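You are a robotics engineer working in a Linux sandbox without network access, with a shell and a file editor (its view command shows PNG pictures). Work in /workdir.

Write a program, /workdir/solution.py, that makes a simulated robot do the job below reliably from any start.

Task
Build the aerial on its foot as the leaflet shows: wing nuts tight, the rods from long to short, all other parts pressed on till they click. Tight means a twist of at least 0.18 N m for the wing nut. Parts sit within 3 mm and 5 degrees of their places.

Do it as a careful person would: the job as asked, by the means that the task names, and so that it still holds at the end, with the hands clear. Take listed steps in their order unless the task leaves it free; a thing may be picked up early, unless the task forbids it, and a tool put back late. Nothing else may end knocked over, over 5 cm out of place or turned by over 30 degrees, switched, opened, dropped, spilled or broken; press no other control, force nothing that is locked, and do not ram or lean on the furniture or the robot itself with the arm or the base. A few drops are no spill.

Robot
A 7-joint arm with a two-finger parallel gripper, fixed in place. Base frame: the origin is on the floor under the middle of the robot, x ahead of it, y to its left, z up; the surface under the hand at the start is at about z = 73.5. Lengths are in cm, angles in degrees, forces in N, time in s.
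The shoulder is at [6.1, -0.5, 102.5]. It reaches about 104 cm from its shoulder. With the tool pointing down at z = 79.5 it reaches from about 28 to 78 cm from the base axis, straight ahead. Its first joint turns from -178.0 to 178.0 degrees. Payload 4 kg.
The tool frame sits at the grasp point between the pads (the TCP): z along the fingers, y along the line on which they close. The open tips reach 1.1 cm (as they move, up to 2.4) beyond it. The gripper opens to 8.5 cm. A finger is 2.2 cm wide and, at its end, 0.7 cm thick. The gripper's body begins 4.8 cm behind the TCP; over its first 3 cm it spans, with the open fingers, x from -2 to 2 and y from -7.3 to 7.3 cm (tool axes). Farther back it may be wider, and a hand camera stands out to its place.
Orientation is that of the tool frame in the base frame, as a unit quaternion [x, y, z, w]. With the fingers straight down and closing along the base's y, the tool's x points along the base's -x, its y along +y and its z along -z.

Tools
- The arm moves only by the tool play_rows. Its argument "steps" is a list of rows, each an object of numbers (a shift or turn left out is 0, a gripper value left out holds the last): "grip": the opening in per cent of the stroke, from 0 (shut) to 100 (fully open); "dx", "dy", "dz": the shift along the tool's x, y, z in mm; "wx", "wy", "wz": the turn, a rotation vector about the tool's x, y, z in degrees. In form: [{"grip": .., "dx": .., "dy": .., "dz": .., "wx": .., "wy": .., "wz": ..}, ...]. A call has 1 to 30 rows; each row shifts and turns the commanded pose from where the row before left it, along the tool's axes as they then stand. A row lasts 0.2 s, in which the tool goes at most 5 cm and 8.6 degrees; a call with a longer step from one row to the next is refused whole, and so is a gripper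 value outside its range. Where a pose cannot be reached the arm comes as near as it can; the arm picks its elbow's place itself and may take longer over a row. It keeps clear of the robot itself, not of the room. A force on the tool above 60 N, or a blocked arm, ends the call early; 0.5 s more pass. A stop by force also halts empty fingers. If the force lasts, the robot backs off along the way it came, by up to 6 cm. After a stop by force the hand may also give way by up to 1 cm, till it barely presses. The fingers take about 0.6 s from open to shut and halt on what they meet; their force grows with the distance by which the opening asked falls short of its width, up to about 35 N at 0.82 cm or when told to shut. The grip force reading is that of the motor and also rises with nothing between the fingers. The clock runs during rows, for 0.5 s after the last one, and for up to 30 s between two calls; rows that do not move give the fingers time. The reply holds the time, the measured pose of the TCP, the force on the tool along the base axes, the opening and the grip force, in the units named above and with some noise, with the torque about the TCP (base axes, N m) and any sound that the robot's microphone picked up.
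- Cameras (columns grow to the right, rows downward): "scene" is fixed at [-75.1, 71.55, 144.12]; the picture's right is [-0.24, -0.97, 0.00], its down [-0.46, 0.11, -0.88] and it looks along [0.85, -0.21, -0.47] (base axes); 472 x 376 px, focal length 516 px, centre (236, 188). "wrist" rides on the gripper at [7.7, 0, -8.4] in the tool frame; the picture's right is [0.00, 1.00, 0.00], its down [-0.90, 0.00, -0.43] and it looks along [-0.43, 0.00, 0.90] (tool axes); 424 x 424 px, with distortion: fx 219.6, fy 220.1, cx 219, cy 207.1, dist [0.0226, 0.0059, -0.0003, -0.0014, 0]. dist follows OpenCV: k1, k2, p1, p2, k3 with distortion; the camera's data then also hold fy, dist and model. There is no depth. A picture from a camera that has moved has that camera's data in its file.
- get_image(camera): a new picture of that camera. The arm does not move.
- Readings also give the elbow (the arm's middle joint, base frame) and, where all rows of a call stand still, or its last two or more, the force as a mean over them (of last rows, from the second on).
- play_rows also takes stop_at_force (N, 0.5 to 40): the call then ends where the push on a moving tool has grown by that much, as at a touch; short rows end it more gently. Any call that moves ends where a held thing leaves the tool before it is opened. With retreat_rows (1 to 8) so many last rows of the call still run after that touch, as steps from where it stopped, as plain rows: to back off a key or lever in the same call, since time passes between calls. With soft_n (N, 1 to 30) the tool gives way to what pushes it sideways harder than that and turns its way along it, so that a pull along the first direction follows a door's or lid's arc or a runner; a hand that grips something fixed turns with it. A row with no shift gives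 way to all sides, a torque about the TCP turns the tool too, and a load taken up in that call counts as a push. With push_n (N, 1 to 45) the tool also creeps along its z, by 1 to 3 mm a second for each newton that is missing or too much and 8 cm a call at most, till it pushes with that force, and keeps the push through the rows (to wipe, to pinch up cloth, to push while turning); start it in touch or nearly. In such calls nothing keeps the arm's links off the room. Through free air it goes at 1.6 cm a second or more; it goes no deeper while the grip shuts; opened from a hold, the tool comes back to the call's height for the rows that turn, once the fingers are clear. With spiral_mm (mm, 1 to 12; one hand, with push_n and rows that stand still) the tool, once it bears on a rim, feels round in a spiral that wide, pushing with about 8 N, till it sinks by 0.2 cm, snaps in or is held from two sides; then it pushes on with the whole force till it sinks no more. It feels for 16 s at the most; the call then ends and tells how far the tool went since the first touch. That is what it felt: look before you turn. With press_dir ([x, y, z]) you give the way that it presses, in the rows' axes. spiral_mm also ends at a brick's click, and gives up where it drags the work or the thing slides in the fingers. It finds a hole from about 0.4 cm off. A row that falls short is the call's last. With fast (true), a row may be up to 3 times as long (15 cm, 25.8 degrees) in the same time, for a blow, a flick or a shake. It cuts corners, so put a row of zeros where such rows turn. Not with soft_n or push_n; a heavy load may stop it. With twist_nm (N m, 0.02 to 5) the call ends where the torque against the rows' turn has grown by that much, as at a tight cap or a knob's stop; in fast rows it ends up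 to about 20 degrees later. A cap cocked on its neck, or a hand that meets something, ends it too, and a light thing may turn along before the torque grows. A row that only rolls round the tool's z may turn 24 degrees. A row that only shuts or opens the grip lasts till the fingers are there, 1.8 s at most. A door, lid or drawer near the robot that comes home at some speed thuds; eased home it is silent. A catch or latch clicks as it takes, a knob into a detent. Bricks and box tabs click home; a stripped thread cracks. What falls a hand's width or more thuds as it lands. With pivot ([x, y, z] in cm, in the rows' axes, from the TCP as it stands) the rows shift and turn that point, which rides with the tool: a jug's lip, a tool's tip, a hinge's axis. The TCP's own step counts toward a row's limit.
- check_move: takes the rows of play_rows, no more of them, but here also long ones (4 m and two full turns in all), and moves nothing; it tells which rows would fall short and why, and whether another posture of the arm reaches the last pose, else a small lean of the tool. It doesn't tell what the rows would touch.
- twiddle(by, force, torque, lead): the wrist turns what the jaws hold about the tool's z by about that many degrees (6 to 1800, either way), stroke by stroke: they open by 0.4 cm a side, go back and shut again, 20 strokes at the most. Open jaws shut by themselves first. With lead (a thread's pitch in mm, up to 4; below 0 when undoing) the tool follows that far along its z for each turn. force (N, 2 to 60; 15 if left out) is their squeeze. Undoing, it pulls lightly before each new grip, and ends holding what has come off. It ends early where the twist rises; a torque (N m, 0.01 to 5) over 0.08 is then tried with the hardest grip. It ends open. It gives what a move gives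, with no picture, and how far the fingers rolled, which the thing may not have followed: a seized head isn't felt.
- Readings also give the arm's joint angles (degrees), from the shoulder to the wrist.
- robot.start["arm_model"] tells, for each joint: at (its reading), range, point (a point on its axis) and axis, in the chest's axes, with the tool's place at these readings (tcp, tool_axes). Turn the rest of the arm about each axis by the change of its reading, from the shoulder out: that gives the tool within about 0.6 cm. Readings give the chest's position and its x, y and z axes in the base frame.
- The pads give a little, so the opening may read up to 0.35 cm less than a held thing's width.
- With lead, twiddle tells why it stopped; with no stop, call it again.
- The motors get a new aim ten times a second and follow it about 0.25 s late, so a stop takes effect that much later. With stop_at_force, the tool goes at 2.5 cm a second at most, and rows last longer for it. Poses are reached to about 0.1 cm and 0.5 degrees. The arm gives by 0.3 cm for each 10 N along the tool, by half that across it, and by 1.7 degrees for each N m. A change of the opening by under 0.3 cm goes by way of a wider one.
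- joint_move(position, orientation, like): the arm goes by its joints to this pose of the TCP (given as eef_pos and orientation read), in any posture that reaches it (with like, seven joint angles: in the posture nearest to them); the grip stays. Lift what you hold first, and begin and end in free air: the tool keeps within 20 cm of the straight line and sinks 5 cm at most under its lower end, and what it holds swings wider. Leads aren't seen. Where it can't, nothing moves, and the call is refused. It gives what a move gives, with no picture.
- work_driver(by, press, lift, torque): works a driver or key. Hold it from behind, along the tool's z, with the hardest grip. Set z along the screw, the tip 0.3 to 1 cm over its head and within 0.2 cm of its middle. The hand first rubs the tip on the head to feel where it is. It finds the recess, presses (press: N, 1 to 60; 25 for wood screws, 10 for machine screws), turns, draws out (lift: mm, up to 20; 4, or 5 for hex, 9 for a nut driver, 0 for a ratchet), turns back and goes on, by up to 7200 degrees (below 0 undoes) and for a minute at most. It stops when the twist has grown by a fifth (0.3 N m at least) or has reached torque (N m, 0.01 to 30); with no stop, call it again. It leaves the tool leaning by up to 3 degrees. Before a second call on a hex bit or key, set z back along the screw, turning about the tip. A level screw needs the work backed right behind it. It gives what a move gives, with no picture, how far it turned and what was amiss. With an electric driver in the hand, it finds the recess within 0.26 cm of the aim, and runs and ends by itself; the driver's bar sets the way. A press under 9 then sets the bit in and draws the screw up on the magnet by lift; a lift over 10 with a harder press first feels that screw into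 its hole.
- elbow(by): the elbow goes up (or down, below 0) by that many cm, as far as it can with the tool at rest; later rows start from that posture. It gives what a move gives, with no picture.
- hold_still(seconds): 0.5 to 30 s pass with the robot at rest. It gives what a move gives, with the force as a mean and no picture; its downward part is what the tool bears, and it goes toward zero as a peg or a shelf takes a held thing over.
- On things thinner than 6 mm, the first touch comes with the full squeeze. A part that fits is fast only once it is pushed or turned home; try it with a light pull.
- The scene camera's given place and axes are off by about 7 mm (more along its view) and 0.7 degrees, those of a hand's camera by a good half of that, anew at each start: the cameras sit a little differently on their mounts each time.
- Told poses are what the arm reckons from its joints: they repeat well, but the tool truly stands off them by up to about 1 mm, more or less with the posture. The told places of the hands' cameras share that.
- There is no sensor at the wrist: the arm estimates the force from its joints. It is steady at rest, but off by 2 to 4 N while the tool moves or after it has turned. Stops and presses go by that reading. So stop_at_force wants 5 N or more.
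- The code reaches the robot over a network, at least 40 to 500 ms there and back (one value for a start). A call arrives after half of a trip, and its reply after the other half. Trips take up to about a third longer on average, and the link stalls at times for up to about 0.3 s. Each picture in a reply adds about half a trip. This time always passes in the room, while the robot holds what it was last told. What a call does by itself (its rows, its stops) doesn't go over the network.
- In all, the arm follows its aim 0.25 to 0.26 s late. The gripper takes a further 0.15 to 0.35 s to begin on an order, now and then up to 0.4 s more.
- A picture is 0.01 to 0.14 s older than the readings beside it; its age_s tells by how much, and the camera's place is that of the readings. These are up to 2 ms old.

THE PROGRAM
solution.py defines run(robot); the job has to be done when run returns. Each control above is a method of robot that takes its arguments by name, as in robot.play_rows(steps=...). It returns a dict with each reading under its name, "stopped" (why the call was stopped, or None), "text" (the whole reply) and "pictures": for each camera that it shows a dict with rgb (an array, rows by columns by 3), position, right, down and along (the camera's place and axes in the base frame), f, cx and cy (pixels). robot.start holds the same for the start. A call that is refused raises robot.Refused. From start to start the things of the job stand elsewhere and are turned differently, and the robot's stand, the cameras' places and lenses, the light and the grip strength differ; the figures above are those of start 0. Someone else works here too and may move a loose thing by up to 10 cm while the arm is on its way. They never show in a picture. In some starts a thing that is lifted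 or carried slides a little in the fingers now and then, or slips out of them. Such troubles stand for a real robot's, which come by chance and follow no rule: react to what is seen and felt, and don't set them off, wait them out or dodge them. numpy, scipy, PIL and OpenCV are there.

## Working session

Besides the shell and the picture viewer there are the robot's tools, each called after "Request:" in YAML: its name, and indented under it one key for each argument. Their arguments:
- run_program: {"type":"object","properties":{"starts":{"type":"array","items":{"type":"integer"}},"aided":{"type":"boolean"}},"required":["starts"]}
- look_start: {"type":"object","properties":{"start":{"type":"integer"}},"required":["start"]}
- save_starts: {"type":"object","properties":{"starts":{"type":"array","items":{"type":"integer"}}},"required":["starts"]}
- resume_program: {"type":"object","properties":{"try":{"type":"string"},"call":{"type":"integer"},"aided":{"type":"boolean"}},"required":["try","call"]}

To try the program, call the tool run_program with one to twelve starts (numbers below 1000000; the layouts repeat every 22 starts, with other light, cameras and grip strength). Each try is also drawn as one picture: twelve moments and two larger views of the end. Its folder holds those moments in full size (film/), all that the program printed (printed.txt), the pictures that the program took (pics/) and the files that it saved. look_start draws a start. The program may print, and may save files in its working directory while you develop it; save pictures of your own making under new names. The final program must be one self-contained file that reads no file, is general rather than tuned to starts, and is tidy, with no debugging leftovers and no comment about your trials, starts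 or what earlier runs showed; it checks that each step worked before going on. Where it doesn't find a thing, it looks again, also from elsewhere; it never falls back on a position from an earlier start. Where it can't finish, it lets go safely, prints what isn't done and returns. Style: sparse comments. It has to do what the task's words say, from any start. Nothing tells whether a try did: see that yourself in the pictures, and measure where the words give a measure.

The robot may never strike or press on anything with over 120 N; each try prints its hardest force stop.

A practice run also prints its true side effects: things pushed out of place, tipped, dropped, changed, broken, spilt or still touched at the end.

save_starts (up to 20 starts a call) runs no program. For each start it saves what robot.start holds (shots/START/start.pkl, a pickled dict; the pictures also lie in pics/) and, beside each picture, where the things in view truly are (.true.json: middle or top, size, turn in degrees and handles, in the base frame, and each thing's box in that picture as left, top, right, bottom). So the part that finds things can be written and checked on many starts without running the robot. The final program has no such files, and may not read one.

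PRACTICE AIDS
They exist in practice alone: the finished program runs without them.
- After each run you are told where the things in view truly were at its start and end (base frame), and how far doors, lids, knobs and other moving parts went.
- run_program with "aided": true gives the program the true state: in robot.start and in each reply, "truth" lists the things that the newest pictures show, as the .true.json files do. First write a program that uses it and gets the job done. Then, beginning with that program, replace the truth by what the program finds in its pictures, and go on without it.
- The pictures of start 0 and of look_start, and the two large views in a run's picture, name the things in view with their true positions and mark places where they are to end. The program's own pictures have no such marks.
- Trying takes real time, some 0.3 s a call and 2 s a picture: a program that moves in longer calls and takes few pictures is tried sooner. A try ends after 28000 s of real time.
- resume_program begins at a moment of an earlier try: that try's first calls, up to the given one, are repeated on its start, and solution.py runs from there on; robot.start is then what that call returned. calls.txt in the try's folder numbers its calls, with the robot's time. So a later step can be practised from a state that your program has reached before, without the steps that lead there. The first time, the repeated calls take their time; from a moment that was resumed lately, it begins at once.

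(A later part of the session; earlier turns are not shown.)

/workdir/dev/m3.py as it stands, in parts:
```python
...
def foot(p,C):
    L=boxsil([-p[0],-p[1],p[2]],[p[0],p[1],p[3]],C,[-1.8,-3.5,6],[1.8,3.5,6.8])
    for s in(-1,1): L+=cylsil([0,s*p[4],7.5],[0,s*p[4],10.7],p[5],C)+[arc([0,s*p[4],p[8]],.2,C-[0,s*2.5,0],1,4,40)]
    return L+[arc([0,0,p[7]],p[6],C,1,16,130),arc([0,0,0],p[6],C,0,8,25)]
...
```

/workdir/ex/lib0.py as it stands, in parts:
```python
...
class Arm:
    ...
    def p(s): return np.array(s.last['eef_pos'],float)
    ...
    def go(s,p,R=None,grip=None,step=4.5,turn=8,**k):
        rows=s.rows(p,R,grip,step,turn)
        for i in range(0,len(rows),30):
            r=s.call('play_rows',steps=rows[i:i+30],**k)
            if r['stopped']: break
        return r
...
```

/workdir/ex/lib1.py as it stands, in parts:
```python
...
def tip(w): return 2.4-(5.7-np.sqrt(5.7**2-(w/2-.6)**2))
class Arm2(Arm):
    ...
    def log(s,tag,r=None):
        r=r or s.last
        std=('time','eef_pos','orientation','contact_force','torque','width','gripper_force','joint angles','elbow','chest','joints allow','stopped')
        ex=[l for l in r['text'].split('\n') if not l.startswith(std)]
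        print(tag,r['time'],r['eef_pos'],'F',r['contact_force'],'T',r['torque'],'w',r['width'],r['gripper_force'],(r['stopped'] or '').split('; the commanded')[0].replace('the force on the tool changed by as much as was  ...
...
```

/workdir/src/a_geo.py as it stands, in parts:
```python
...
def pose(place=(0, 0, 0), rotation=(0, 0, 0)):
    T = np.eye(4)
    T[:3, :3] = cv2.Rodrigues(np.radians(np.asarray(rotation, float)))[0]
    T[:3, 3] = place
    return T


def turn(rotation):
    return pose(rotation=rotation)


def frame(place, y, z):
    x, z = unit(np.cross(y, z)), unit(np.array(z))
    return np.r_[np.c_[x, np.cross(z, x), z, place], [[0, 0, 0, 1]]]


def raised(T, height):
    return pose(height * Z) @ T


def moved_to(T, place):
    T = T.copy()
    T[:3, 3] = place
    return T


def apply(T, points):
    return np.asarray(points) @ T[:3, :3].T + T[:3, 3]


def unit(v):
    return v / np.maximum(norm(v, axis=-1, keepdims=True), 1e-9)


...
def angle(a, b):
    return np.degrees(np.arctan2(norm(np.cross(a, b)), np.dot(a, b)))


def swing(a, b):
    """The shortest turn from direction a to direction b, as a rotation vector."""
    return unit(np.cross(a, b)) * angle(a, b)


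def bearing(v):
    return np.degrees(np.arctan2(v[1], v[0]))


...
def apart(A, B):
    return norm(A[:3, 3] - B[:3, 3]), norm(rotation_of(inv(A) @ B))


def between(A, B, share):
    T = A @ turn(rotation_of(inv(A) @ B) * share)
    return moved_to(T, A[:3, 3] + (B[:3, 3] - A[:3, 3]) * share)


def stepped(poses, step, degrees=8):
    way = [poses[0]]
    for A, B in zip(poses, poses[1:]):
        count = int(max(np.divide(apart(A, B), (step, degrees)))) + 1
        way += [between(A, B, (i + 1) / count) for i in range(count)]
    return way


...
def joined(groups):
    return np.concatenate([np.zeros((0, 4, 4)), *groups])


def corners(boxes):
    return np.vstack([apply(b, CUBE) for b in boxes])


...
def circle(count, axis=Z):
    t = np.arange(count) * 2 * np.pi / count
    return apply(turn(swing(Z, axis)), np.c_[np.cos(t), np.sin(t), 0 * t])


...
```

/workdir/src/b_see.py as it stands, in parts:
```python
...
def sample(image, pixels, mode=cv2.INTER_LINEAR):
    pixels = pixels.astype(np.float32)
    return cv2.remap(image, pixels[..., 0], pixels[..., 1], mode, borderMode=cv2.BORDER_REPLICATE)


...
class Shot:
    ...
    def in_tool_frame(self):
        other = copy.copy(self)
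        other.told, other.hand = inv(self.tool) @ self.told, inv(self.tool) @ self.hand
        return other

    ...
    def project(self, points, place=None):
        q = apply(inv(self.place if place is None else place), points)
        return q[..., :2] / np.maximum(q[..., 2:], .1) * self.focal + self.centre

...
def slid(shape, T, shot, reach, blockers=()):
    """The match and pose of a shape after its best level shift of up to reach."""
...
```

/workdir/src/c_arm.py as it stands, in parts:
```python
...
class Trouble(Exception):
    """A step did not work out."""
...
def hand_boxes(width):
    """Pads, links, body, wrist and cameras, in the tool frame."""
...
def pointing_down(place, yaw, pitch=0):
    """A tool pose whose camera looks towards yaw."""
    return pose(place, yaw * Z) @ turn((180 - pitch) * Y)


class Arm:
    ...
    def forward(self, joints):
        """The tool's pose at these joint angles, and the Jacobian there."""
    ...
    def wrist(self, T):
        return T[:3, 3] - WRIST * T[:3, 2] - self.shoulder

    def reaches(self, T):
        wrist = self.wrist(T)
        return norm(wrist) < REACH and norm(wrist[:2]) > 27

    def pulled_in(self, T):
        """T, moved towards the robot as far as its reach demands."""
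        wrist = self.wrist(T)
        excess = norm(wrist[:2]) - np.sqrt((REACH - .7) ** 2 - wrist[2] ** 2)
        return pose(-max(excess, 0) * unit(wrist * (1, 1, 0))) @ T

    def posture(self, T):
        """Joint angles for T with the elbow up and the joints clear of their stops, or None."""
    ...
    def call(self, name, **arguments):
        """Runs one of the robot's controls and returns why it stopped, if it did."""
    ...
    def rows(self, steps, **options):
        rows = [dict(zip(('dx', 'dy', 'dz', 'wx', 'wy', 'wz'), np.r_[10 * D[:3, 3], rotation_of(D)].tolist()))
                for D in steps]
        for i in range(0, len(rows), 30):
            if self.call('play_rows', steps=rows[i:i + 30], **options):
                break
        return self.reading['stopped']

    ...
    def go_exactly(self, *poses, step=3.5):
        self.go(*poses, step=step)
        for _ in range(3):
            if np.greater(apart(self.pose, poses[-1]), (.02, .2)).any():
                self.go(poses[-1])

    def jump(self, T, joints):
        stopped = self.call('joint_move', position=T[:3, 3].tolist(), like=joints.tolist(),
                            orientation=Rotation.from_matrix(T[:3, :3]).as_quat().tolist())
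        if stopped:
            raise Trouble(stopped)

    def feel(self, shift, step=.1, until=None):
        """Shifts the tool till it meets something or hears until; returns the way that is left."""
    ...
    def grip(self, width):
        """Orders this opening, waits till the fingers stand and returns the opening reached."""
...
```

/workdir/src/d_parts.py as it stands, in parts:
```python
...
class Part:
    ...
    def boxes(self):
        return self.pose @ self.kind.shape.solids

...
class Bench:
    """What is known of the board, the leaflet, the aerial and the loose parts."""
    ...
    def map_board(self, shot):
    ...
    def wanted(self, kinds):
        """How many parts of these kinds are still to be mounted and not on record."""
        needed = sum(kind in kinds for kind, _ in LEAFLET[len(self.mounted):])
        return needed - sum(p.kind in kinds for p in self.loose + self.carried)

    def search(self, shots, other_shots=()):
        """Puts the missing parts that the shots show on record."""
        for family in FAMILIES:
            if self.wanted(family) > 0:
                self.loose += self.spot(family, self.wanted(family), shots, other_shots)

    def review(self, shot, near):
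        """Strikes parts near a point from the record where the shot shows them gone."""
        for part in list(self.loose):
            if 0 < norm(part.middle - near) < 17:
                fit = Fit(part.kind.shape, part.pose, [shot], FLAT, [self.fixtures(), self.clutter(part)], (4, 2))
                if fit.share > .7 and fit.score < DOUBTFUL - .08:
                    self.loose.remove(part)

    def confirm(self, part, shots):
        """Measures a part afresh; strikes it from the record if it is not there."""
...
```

```bash
cd /workdir && cat > src/e_plan.py <<'E'


# ---------------------------------------------------------------- planning

SAFE_HEIGHT, STAND_OFF, LIFT = 14.5, 5., 2.5


class Grasp:
    """A way to hold a part: the tool's pose in the part's frame and the width between the pads."""

    def __init__(self, hold, width, cost=0.):
        self.hold, self.width, self.cost = hold, width, cost
        self.opening, self.for_mounting = None, False

    def hand(self, spare):
        return joined([hand_boxes(self.width), hand_boxes(self.width + spare)])


def mounting_grasps(kind):
    middle, axis, width = kind.grips[0]
    return [Grasp(frame((*middle[:2], kind.tips + tip(width)), s * axis, -Z), width) for s in SIDES]


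def slanting_grasps(part):
    """Grasps on the part's faces and round its tubes, from all sides that face up."""
    down = -part.pose[2, :3]
    grips = [(*grip, (.6, .3, 0, -.3), 0) for grip in part.kind.grips]
    grips += [(np.array(middle), apply(turn(a * Y), X), width, (.6, .4, .22), abs(middle[1]) / 3)
              for middle, width in part.kind.tubes for a in range(0, 180, 9)]
    for middle, axis, width, depths, cost in grips:
        straight = unit(down - axis * (axis @ down))
        for pitch in range(-60, 61, 10):
            z = apply(turn(pitch * axis), straight)
            slant = angle(z, down)
            for depth, s in itertools.product(depths, SIDES) if slant < 63 else ():
                hold = frame(middle + (depth - tip(width)) * z, s * axis, z)
                yield Grasp(hold, width, cost + slant / 25 + 3 * (.7 - depth))


def release(shape, grasp):
    """The best way to let go of a part held so: its cost and the part's pose over level ground."""
    hand, back, options = corners(grasp.hold @ grasp.hand(.8)), -grasp.hold[:3, 2], []
    for up, slant in itertools.product((Z, X, -X, Y, -Y), (0, 13, 25)):
        resting = shape.middle @ up - (shape.corners @ up).min()
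        if resting < 2.5 and up @ back > -.1:
            top = apply(turn(unit(np.cross(up, back)) * slant), up)
            floor = min((shape.corners @ top).min(), (hand @ top).min() - .13)
            fall = shape.middle @ top - floor - resting
            if fall < 1:
                options.append((8 * (up is not Z) + slant / 8 + 2 * fall, raised(turn(swing(top, Z)), -floor)))
    return min(options, key=first, default=(np.inf, None))


def lowest(boxes):
    return (boxes[:, 2, 3] - abs(boxes[:, 2, :3]).sum(1)).min()


def backed(T, distance):
    return T @ pose(-distance * Z)


def swept(poses, boxes):
    return joined([T @ boxes for T in stepped(poses, 2.5)])


def finished_aerial(steps=len(LEAFLET)):
    return [Part(kind, pose(seat)) for kind, seat in LEAFLET[:steps]]


class Planner:
    def __init__(self, arm, bench):
        self.arm, self.bench = arm, bench

    def above(self, T, load):
        """T backed off along the fingers till the load is at a height that is safe to travel at."""
        rise = max(self.bench.level + SAFE_HEIGHT - lowest(T @ load), 0)
        back = min(rise / -T[2, 2], 15)
        return self.arm.pulled_in(raised(backed(T, back), rise + back * T[2, 2]))

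    def lookout(self, T):
        """A pose above T and off to one side, for a second angle of view."""
        hand = hand_boxes(self.arm.width)
        above = self.above(T, hand)
        views = [self.arm.pulled_in(pose(8 * s * unit(T[:3, 1] * (1, 1, 0))) @ above) for s in SIDES]
        views.sort(key=lambda V: abs(norm(self.arm.wrist(V)) - 50))
        free = (V for V in views if gap(swept([V, above], hand), self.bench.fixtures()) > 1.5)
        return next((V for V in free if self.arm.posture(V) is not None), above)

    def route(self, T, load):
        """Poses and joint angles that lead to T by joint moves, clear of everything."""
        arm, here, fixtures = self.arm, self.arm.pose, self.bench.fixtures()
        middle = between(here, T, .5)[:3, 3] - arm.shoulder
        hub = arm.shoulder + 48 * unit(middle * (1, 1, 0)) + middle[2] * Z
        detours = [[], [moved_to(here, T[:3, 3])], [moved_to(T, here[:3, 3])], [moved_to(here, hub), moved_to(T, hub)]]
        for height, detour in itertools.product((0, 7, 14), detours):
            poses = [arm.pulled_in(raised(V, height)) for V in detour] + [T]
            postures = [arm.posture(V) for V in poses]
            if all(q is not None for q in postures):
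                way = joined([arm.forward(q)[0] @ load for a, b in zip([arm.joints, *postures], postures)
                              for q in np.linspace(a, b, int(abs(b - a).max() / 4) + 3)[1:-1]])
                if gap(way, fixtures, 1.) > .6 and lowest(way) > self.bench.level + 6:
                    return list(zip(poses, postures))
        raise Trouble('the arm finds no free way')

    def opening(self, part, grasp, but, mounted=None, room=.6):
        """How wide the fingers can open to take or leave the part with this grasp; 0 if they cannot."""
        arm, bench, T = self.arm, self.bench, part.pose @ grasp.hold
        if not (arm.reaches(T) and arm.reaches(backed(T, STAND_OFF))):
            return 0
        spares = [s for s in (2.4, 1.6, 1.1, .8) if gap(T @ grasp.hand(s), bench.ground(), .2) > .1]
        fixtures, clutter = bench.fixtures(mounted), bench.clutter(but)
        if not spares or gap(T @ grasp.hand(.8), joined([fixtures, clutter]), .3) < .2:
            return 0
        held = inv(T) @ part.boxes
        above = self.above(T, joined([held, grasp.hand(0)]))
        way_out = swept([raised(T, LIFT), above], joined([held, hand_boxes(grasp.width)]))
        if gap(way_out, fixtures, 2.) < room or gap(way_out, clutter, .3) < .1:
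            return 0
        for spare in spares:
            way_in = swept([above, backed(T, STAND_OFF), T], grasp.hand(spare))
            if gap(way_in, fixtures, 2.) > room and gap(way_in, clutter, .7) > spare / 4:
                reachable = all(arm.posture(V) is not None for V in (T, above))
                return grasp.width + spare if reachable else 0
        return 0

    def direct(self, part, but, mounted=None, room=.6):
        """The grasp that lets the part go straight onto the aerial, if it can be had."""
        grasps = mounting_grasps(part.kind) if part.pose[2, 2] > .999 else []
        for grasp in grasps:
            T = part.pose @ grasp.hold
            grasp.opening, grasp.for_mounting = self.opening(part, grasp, but, mounted, room), True
            # The camera is best on the far side, or for the boom on the side of its mounting holes.
            grasp.cost = -grasp.hold[0, 0] * 9 if part.kind is boom else -T[:3, 0] @ unit(self.arm.wrist(T))
        return min((g for g in grasps if g.opening), key=lambda g: g.cost - g.opening, default=None)

    def for_moving(self, part):
        """A grasp with which the part can be laid down upright in the open, or nearer to upright."""
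        shape, options = part.kind.shape, []
        ground = self.bench.ground()
        for grasp in itertools.chain(mounting_grasps(part.kind), slanting_grasps(part)):
            T = part.pose @ grasp.hold
            if T[2, 2] < -.4 and self.arm.reaches(T) and lowest(T @ grasp.hand(.8)) > lowest(ground[:1]):
                cost = release(shape, grasp)[0]
                if cost < (20 if part.pose[2, 2] < -.5 else 8):
                    options.append((cost + grasp.cost - .3 * T[:3, 0] @ unit(self.arm.wrist(T)), grasp))
        for _, grasp in sorted(options, key=first):
            if gap(grasp.hold @ hand_boxes(grasp.width + .8), shape.solids, .3) > .1:
                grasp.opening = self.opening(part, grasp, part)
                if grasp.opening:
                    return grasp
        return None

    def free_place(self, kind, grasp):
        """A pose on the board where a held part can be let go and taken again at any later step."""
        bench, aerial, here = self.bench, finished_aerial(), self.arm.pose
        lying = release(kind.shape, grasp)[1]
        if lying is None:
            raise Trouble(f'the {kind.name} hangs too askew to be laid down')
        if kind is boom:
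            aerial = bench.mounted
        things = joined([bench.fixtures(aerial), bench.clutter()])
        spots = apply(bench.board, [(u, v, 1) for u in np.linspace(-.92, .92, 33) for v in np.linspace(-.8, .8, 13)])
        spots = [s for s in spots if 34 < norm((s - self.arm.shoulder)[:2]) < 67]
        spots.sort(key=lambda s: .05 * norm(s - here[:3, 3]) - gap(box(s, s + (.1, .1, 12))[None], things, 9.))
        turns = sorted((turn(a * Z) @ lying for a in range(0, 360, 15)), key=lambda P: apart(P @ grasp.hold, here)[1])
        for spot, P in itertools.product(spots[:150], turns):
            part = Part(kind, pose(spot) @ P)
            length = P[:3, 0] if kind is boom else np.cross(P[:3, 1], Z)
            settled = Part(kind, pose(spot, bearing(length) * Z))
            if (gap(part.boxes, things) > 2.5 and self.opening(part, grasp, None)
                    and self.direct(settled, None, aerial, 1.7)):
                return part.pose
        raise Trouble(f'there is no free place for the {kind.name}')
E
cat > src/f_job.py <<'E'


# ---------------------------------------------------------------- job

IN_HAND = np.array([.3, .1, .01, .05, .05, 1])
SLIPPED = np.array([1, .1, .5, .05, 15, 1])
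SEATED = np.array([.3, .3, .02, .03, .03, 2])
MISSES = (0, 0), (0, 0), (.07, 0), (-.07, 0), (0, .06), (0, -.06), (.15, 0), (-.15, 0)
PARENTS = {saddle: None, boom: saddle, plate: None, nut: None, balun: dipole, cover: dipole}
THREAD, PITCH, TIGHT = .6, .1, .33


class Job:
    def __init__(self, robot):
        self.arm, self.bench = Arm(robot), Bench()
        self.plan = Planner(self.arm, self.bench)
        self.grasp, self.tight = None, []

    def build(self):
        bench = self.bench
        self.persist(self.get_bearings)
        self.persist(self.survey)
        for kind, seat in LEAFLET:
            if kind is boom:
                self.persist(self.make_room)
            self.persist(self.add, kind, seat)
            if kind is nut:
                self.fasten([p for p in bench.mounted if p.kind is nut])
        self.persist(self.inspect)

    def persist(self, step, *arguments):
        for tries_left in range(7, -1, -1):
            try:
                self.recover()
                return step(*arguments)
            except Trouble as why:
                print(f'Trouble: {why}.')
                log('TROUBLE', why) #DEV
                if not tries_left:
                    raise

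    # ---- moving

    @property
    def load(self):
        return joined([hand_boxes(self.arm.width), *[p.boxes for p in self.bench.carried]])

    def rise(self):
        here = self.arm.pose
        above = self.plan.above(here, self.load)
        if above[2, 3] > here[2, 3] + 1:
            self.arm.go(backed(here, min(STAND_OFF, above[2, 3] - here[2, 3])), above)

    def travel(self, T):
        self.rise()
        for V, joints in self.plan.route(T, self.load):
            self.arm.jump(V, joints)

    def view(self, eye, yaw=180, pitch=-15):
        """A shot from this camera position, with yaw counted from the direction away from the robot."""
        T = pointing_down(eye, bearing(eye - self.arm.shoulder) + yaw, pitch) @ pose(-self.arm.eye[:3, 3])
        self.travel(self.arm.pulled_in(T))
        return self.arm.shot()

    # ---- looking round

    def find_foot(self):
        arm, bench = self.arm, self.bench
        heading = bearing((arm.pose if bench.foot is None else bench.foot)[:3, 3] - arm.shoulder)
        for aside in (0, 35, -35, 70, -70):
            eye = arm.shoulder + apply(turn((heading + aside) * Z), 50 * X)
            if bench.spot_foot(self.view(np.r_[eye[:2], bench.level + 44])):
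                return
        raise Trouble("the aerial's foot is not in sight")

    def get_bearings(self):
        """Finds the foot, calibrates the camera on it, feels for its height and maps the board."""
        arm, bench, camera = self.arm, self.bench, self.arm.camera
        arm.grip(FULL_OPEN)
        self.find_foot()
        overview = self.view(apply(bench.foot, (0, -2, 51)))
        camera.white = np.median(sample(overview.rgb, overview.project(apply(bench.foot, 9 * circle(40)))[None])[0], 0)
        heading, shots = bearing(bench.foot[:3, 3] - arm.shoulder), []
        for yaw, aside in ((215, 7), (280, -6), (145, -7), (80, 6)):
            eye = apply(pose(bench.foot[:3, 3], (heading + yaw) * Z), (-7, aside, 26))
            shots.append(self.view(eye, yaw, 0))
        bench.foot = calibrated_foot(camera, bench.foot, shots)

        touch = pointing_down(apply(bench.foot, (5.3, 0, 1 + tip(0))), bearing(-bench.foot[:3, 0]))
        self.travel(self.plan.above(touch, hand_boxes(0)))
        arm.grip(0)
        arm.go_exactly(raised(touch, 8))
        if not bench.track_foot(arm.shot()):
            raise Trouble('the foot has been moved')
        arm.feel(-7.2 * Z, .4)
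        if not .4 < arm.feel(-1.8 * Z) < 1.6:
            raise Trouble('the foot is not felt where it is seen')
        log('touch', arm.pose[2, 3] - touch[2, 3], arm.reading['contact_force'], camera.seat) #DEV
        bench.level += arm.pose[2, 3] - touch[2, 3]
        bench.foot[2, 3] = bench.level
        self.rise()
        bench.foot = calibrated_foot(camera, bench.foot, shots)
        bench.map_board(overview)
        log('bearings', Part(None, bench.foot), camera.seat, camera.white, 2 * norm(bench.board[:3, :2], axis=0)) #DEV

    def viewpoints(self):
        bench = self.bench
        bench.surveys += 1
        shift = .1 * np.sin(2 * (bench.surveys - 1))
        spots = [(s * u + shift, s * .45 + shift, 1) for s in (-1, 1) for u in (-.9, -.3, .3, .9)]
        return apply(bench.board, spots) + 30 * Z

    def survey(self):
        self.arm.grip(FULL_OPEN)
        self.bench.search([self.view(eye) for eye in self.viewpoints()])
        log('survey', *self.bench.loose) #DEV

    def find(self, kind):
        """The handiest loose part of a kind; looks over the bench again if none is on record."""
        bench = self.bench
        if kind not in [p.kind for p in bench.loose]:
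            bench.loose = [p for p in bench.loose if bench.wanted([p.kind]) >= 0]
            here, shots = self.arm.pose[:3, 3], []
            self.arm.grip(FULL_OPEN)
            for eye in sorted(self.viewpoints(), key=lambda e: norm(e - here)):
                shots.append(self.view(eye))
                bench.search(shots[-1:], shots[:-1], LIKELY)
                if kind in [p.kind for p in bench.loose]:
                    break
            else:
                bench.search(shots)
        parts = [p for p in bench.loose if p.kind is kind]
        if not parts:
            raise Trouble(f'no {kind.name} is in sight')
        return min(parts, key=lambda p: norm(p.middle - self.arm.shoulder))

    def glance(self, near):
        """A shot that also brings the record of the parts round a point up to date."""
        shot = self.arm.shot(self.bench.carried)
        self.bench.review(shot, near)
        self.bench.search([shot], least=LIKELY)
        return shot

    # ---- taking and laying down

    def choose_grasp(self, part, for_mounting):
        return for_mounting and self.plan.direct(part, part) or self.plan.for_moving(part)

    def approach(self, part, for_mounting):
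        """Brings the open fingers just short of a part, measuring it on the way; returns the grasp."""
        arm, bench, plan = self.arm, self.bench, self.plan
        kind, grasp = part.kind, self.choose_grasp(part, for_mounting)
        over = pointing_down(part.middle, bearing(arm.shoulder - part.middle), -20)
        self.travel(plan.lookout(part.pose @ grasp.hold if grasp else over))
        shots = [self.glance(part.middle)]
        for _ in range(5):
            before = part.pose
            if not bench.confirm(part, shots[:3]) or part.kind is not kind:
                bench.search(shots[:1], least=LIKELY)
                raise Trouble(f'the {kind.name} is not where it was seen')
            if not grasp or np.greater(apart(before, part.pose), (.4, 4)).any():
                grasp = self.choose_grasp(part, for_mounting)
            if not grasp:
                return None
            T = part.pose @ grasp.hold
            near, above = backed(T, STAND_OFF), plan.above(T, grasp.hand(0))
            if np.less(apart(arm.pose, near), (1, 7)).all():
                return grasp
            self.rise()
            if np.greater(apart(arm.pose, above), (12, 25)).any():
                self.travel(above)
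            arm.grip(grasp.opening)
            arm.go_exactly(above, near)
            shots.insert(0, arm.shot())
        raise Trouble(f'the {kind.name} looks different each time')

    def take(self, part, for_mounting):
        """Lifts a part, or else the neighbour that hems it in."""
        arm, bench = self.arm, self.bench
        grasp = self.approach(part, for_mounting)
        if not grasp:
            others = [p for p in bench.loose if p is not part and gap(p.boxes, part.boxes) < 3]
            hemmed, part = part, min(others, key=lambda p: gap(p.boxes, part.boxes), default=None)
            grasp = part and self.approach(part, False)
            if not grasp:
                bench.loose.remove(hemmed)
                raise Trouble(f'the fingers cannot get at the {hemmed.kind.name}')
        T = part.pose @ grasp.hold
        log('take', part, 'mount' if grasp.for_mounting else 'move', grasp.width, grasp.opening, angle(T[:3, 2], -Z), arm.joints) #DEV
        if abs(arm.width - grasp.opening) > .2:
            arm.grip(grasp.opening)
        arm.go_exactly(backed(T, 2.6))
        if arm.feel(2.6 * T[:3, 2], .4) > .2:
            raise Trouble(f'the fingers met something beside the {part.kind.name}')
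        off = (inv(arm.pose) @ T)[:3, 3] * (1, 0, 1)
        if abs(arm.grip(0) - grasp.width) > .35:
            log('width', arm.width) #DEV
            arm.grip(grasp.opening)
            raise Trouble(f'the fingers missed the {part.kind.name}')
        bench.loose.remove(part)
        bench.carried, self.grasp = [Part(part.kind, pose(off) @ inv(grasp.hold))], grasp
        arm.go(raised(T, LIFT), self.plan.above(T, self.load))

    def lay_down(self):
        arm, bench, grasp = self.arm, self.bench, self.grasp
        kind = bench.carried[0].kind
        for _ in range(3):
            part = Part(kind, self.plan.free_place(kind, grasp))
            T = part.pose @ grasp.hold
            self.travel(self.plan.above(T, self.load))
            self.glance(part.middle)
            if gap(part.boxes, bench.clutter()) > 2:
                break
        arm.go(raised(T, LIFT))
        arm.feel(T[:3, 3] - arm.pose[:3, 3], .3)
        self.let_go()
        bench.loose.append(part)
        self.rise()
        log('laid', part) #DEV

    def let_go(self):
        self.arm.grip(self.arm.width + .9)
        self.bench.carried = []

    def recover(self):
        """Gets back to an empty hand at a safe height."""
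        if self.bench.carried and self.arm.grip(0) < .2:
            self.bench.carried = []
        self.rise()
        if self.bench.carried:
            self.lay_down()

    def make_room(self):
        """Moves away the parts that the aerial would hang over by the time they are needed."""
        kinds = [kind for kind, _ in LEAFLET]
        for _ in kinds:
            for part in self.bench.loose:
                aerial = finished_aerial(kinds.index(part.kind) + kinds.count(part.kind) - 1)
                under = gap(raised(part.boxes, 7), self.bench.aerial(aerial), 10.) < 9
                if under and part.kind is not boom and not self.plan.direct(part, part, aerial, 1.2):
                    self.take(part, False)
                    self.lay_down()
                    break
            else:
                return

    def add(self, kind, seat):
        for _ in range(6):
            self.take(self.find(kind), True)
            if self.grasp.for_mounting:
                return self.mount(seat)
            self.lay_down()
        raise Trouble(f'the {kind.name} does not come to lie upright')

    # ---- mounting

    def measure_held(self, shots):
        part, views = self.bench.carried[0], [s.in_tool_frame() for s in shots]
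        shape = part.kind.shape
        fit = Fit(shape, part.pose, views, IN_HAND)
        slipped = Fit(shape, part.pose, views[:1], SLIPPED, reaches=(12, 8, 5, 3, 2, 2))
        log('held', fit.score, slipped.score, delta(fit.pose @ self.grasp.hold), delta(slipped.pose @ self.grasp.hold)) #DEV
        if fit.score < max(.3, slipped.score - .15):
            raise Trouble(f'the {part.kind.name} has slid in the fingers')
        part.pose = fit.pose

    def measure_seat(self, kind, seat, shots):
        """Where a part is to end, going by the thing that it is put onto."""
        bench = self.bench
        parent = next((p for p in bench.mounted if p.kind is PARENTS.get(kind, boom)), None)
        shape, base = (parent.kind.shape, parent.pose) if parent else (FOOT, np.eye(4))
        blockers = [bench.foot @ p.boxes for p in bench.mounted if p is not parent]
        fit = Fit(shape, slid(shape, bench.foot @ base, shots[-1], .4, blockers)[1], shots, SEATED, blockers)
        log('seat', fit.score, delta(inv(bench.foot @ seat) @ fit.pose @ inv(base) @ seat)) #DEV
        if fit.score < .35:
            raise Trouble(f'the seat of the {kind.name} is not seen')
        return fit.pose @ inv(base) @ seat

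    def hover(self, T):
        """Goes above a tool pose given in the foot's frame, following the foot if it has been moved."""
        bench = self.bench
        for _ in range(3):
            self.travel(self.plan.above(bench.foot @ T, self.load))
            shot = self.arm.shot(bench.carried)
            if bench.track_foot(shot):
                return shot
            self.find_foot()
        raise Trouble('the foot does not stay put')

    def mount(self, place):
        arm, bench = self.arm, self.bench
        part = bench.carried[0]
        kind = part.kind
        # A nut is put on with the wrist wound back, ready for its first half turn.
        seats = [pose(place, yaw * Z) for yaw in ((0,) if kind is boom else (0, 180))]
        seat = max(seats, key=lambda S: (S @ self.grasp.hold)[:3, 0] @ (-1, 1, 0))
        if kind is nut:
            seat = seat @ turn(90 * Z)
        shots = [self.hover(seat @ self.grasp.hold)]
        gap_above = kind.stroke + .5
        T = bench.foot @ seat @ inv(part.pose)
        arm.go(raised(T, gap_above + 1.5))
        for miss in MISSES:
            arm.go_exactly(raised(T, gap_above), step=.5)
            shots = [arm.shot(bench.carried), shots[-1]]
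            self.measure_held(shots)
            T = self.measure_seat(kind, seat, shots) @ inv(part.pose)
            arm.go_exactly(raised(T, gap_above - .1) @ pose((*miss, 0)))
            if self.push_home(kind, T[2, 3]):
                break
            arm.go(raised(arm.pose, T[2, 3] + gap_above - arm.pose[2, 3]), step=.5)
        else:
            raise Trouble(f'the {kind.name} does not go on')
        if kind is nut:
            arm.roll(180, apply(T @ part.pose, 0 * Z))
        self.let_go()
        bench.mounted.append(Part(kind, seat))
        if kind is not nut:
            self.rise()
            if not bench.sits(bench.mounted[-1], [arm.shot()]):
                bench.mounted.pop()
                raise Trouble(f'the {kind.name} is not in its place')

    def push_home(self, kind, height):
        """Lowers the held part till the tool is at this height; tells whether it went home."""
        arm = self.arm
        arm.heard = ''
        height += THREAD * (kind is nut)
        if arm.pose[2, 3] > height + 2:
            if arm.feel(-.9 * Z) > .1 or arm.feel((height + .3 - arm.pose[2, 3]) * Z, .3) > .1:
                log('rim', arm.pose[2, 3] - height, arm.reading['contact_force']) #DEV
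                return False
        arm.feel((height - .3 - arm.pose[2, 3]) * Z, until='snap')
        log('down', arm.pose[2, 3] - height, arm.reading['contact_force'], arm.heard) #DEV
        if not kind.clicks:
            return abs(arm.pose[2, 3] - height) < .22
        for force in (6, 8.5):
            if 'snap' not in arm.heard and arm.pose[2, 3] < height + .35:
                arm.call('play_rows', steps=[{}] * 8, push_n=force)
                log('push', arm.pose[2, 3] - height, arm.reading['contact_force'], arm.heard) #DEV
        return 'snap' in arm.heard

    # ---- wing nuts

    def fasten(self, nuts):
        """Runs the first nut down till the plate is level; with the second one on, tightens both."""
        arm = self.arm
        stud = arm.pose[:3, 3]
        arm.roll(-180, stud)
        if len(nuts) == 1:
            self.run_down(stud, 360 * THREAD / PITCH - 270)
            self.leave_nut(nuts[0])
            return
        self.persist(self.tighten, nuts[1], stud)
E
```

```text
(no output)
```

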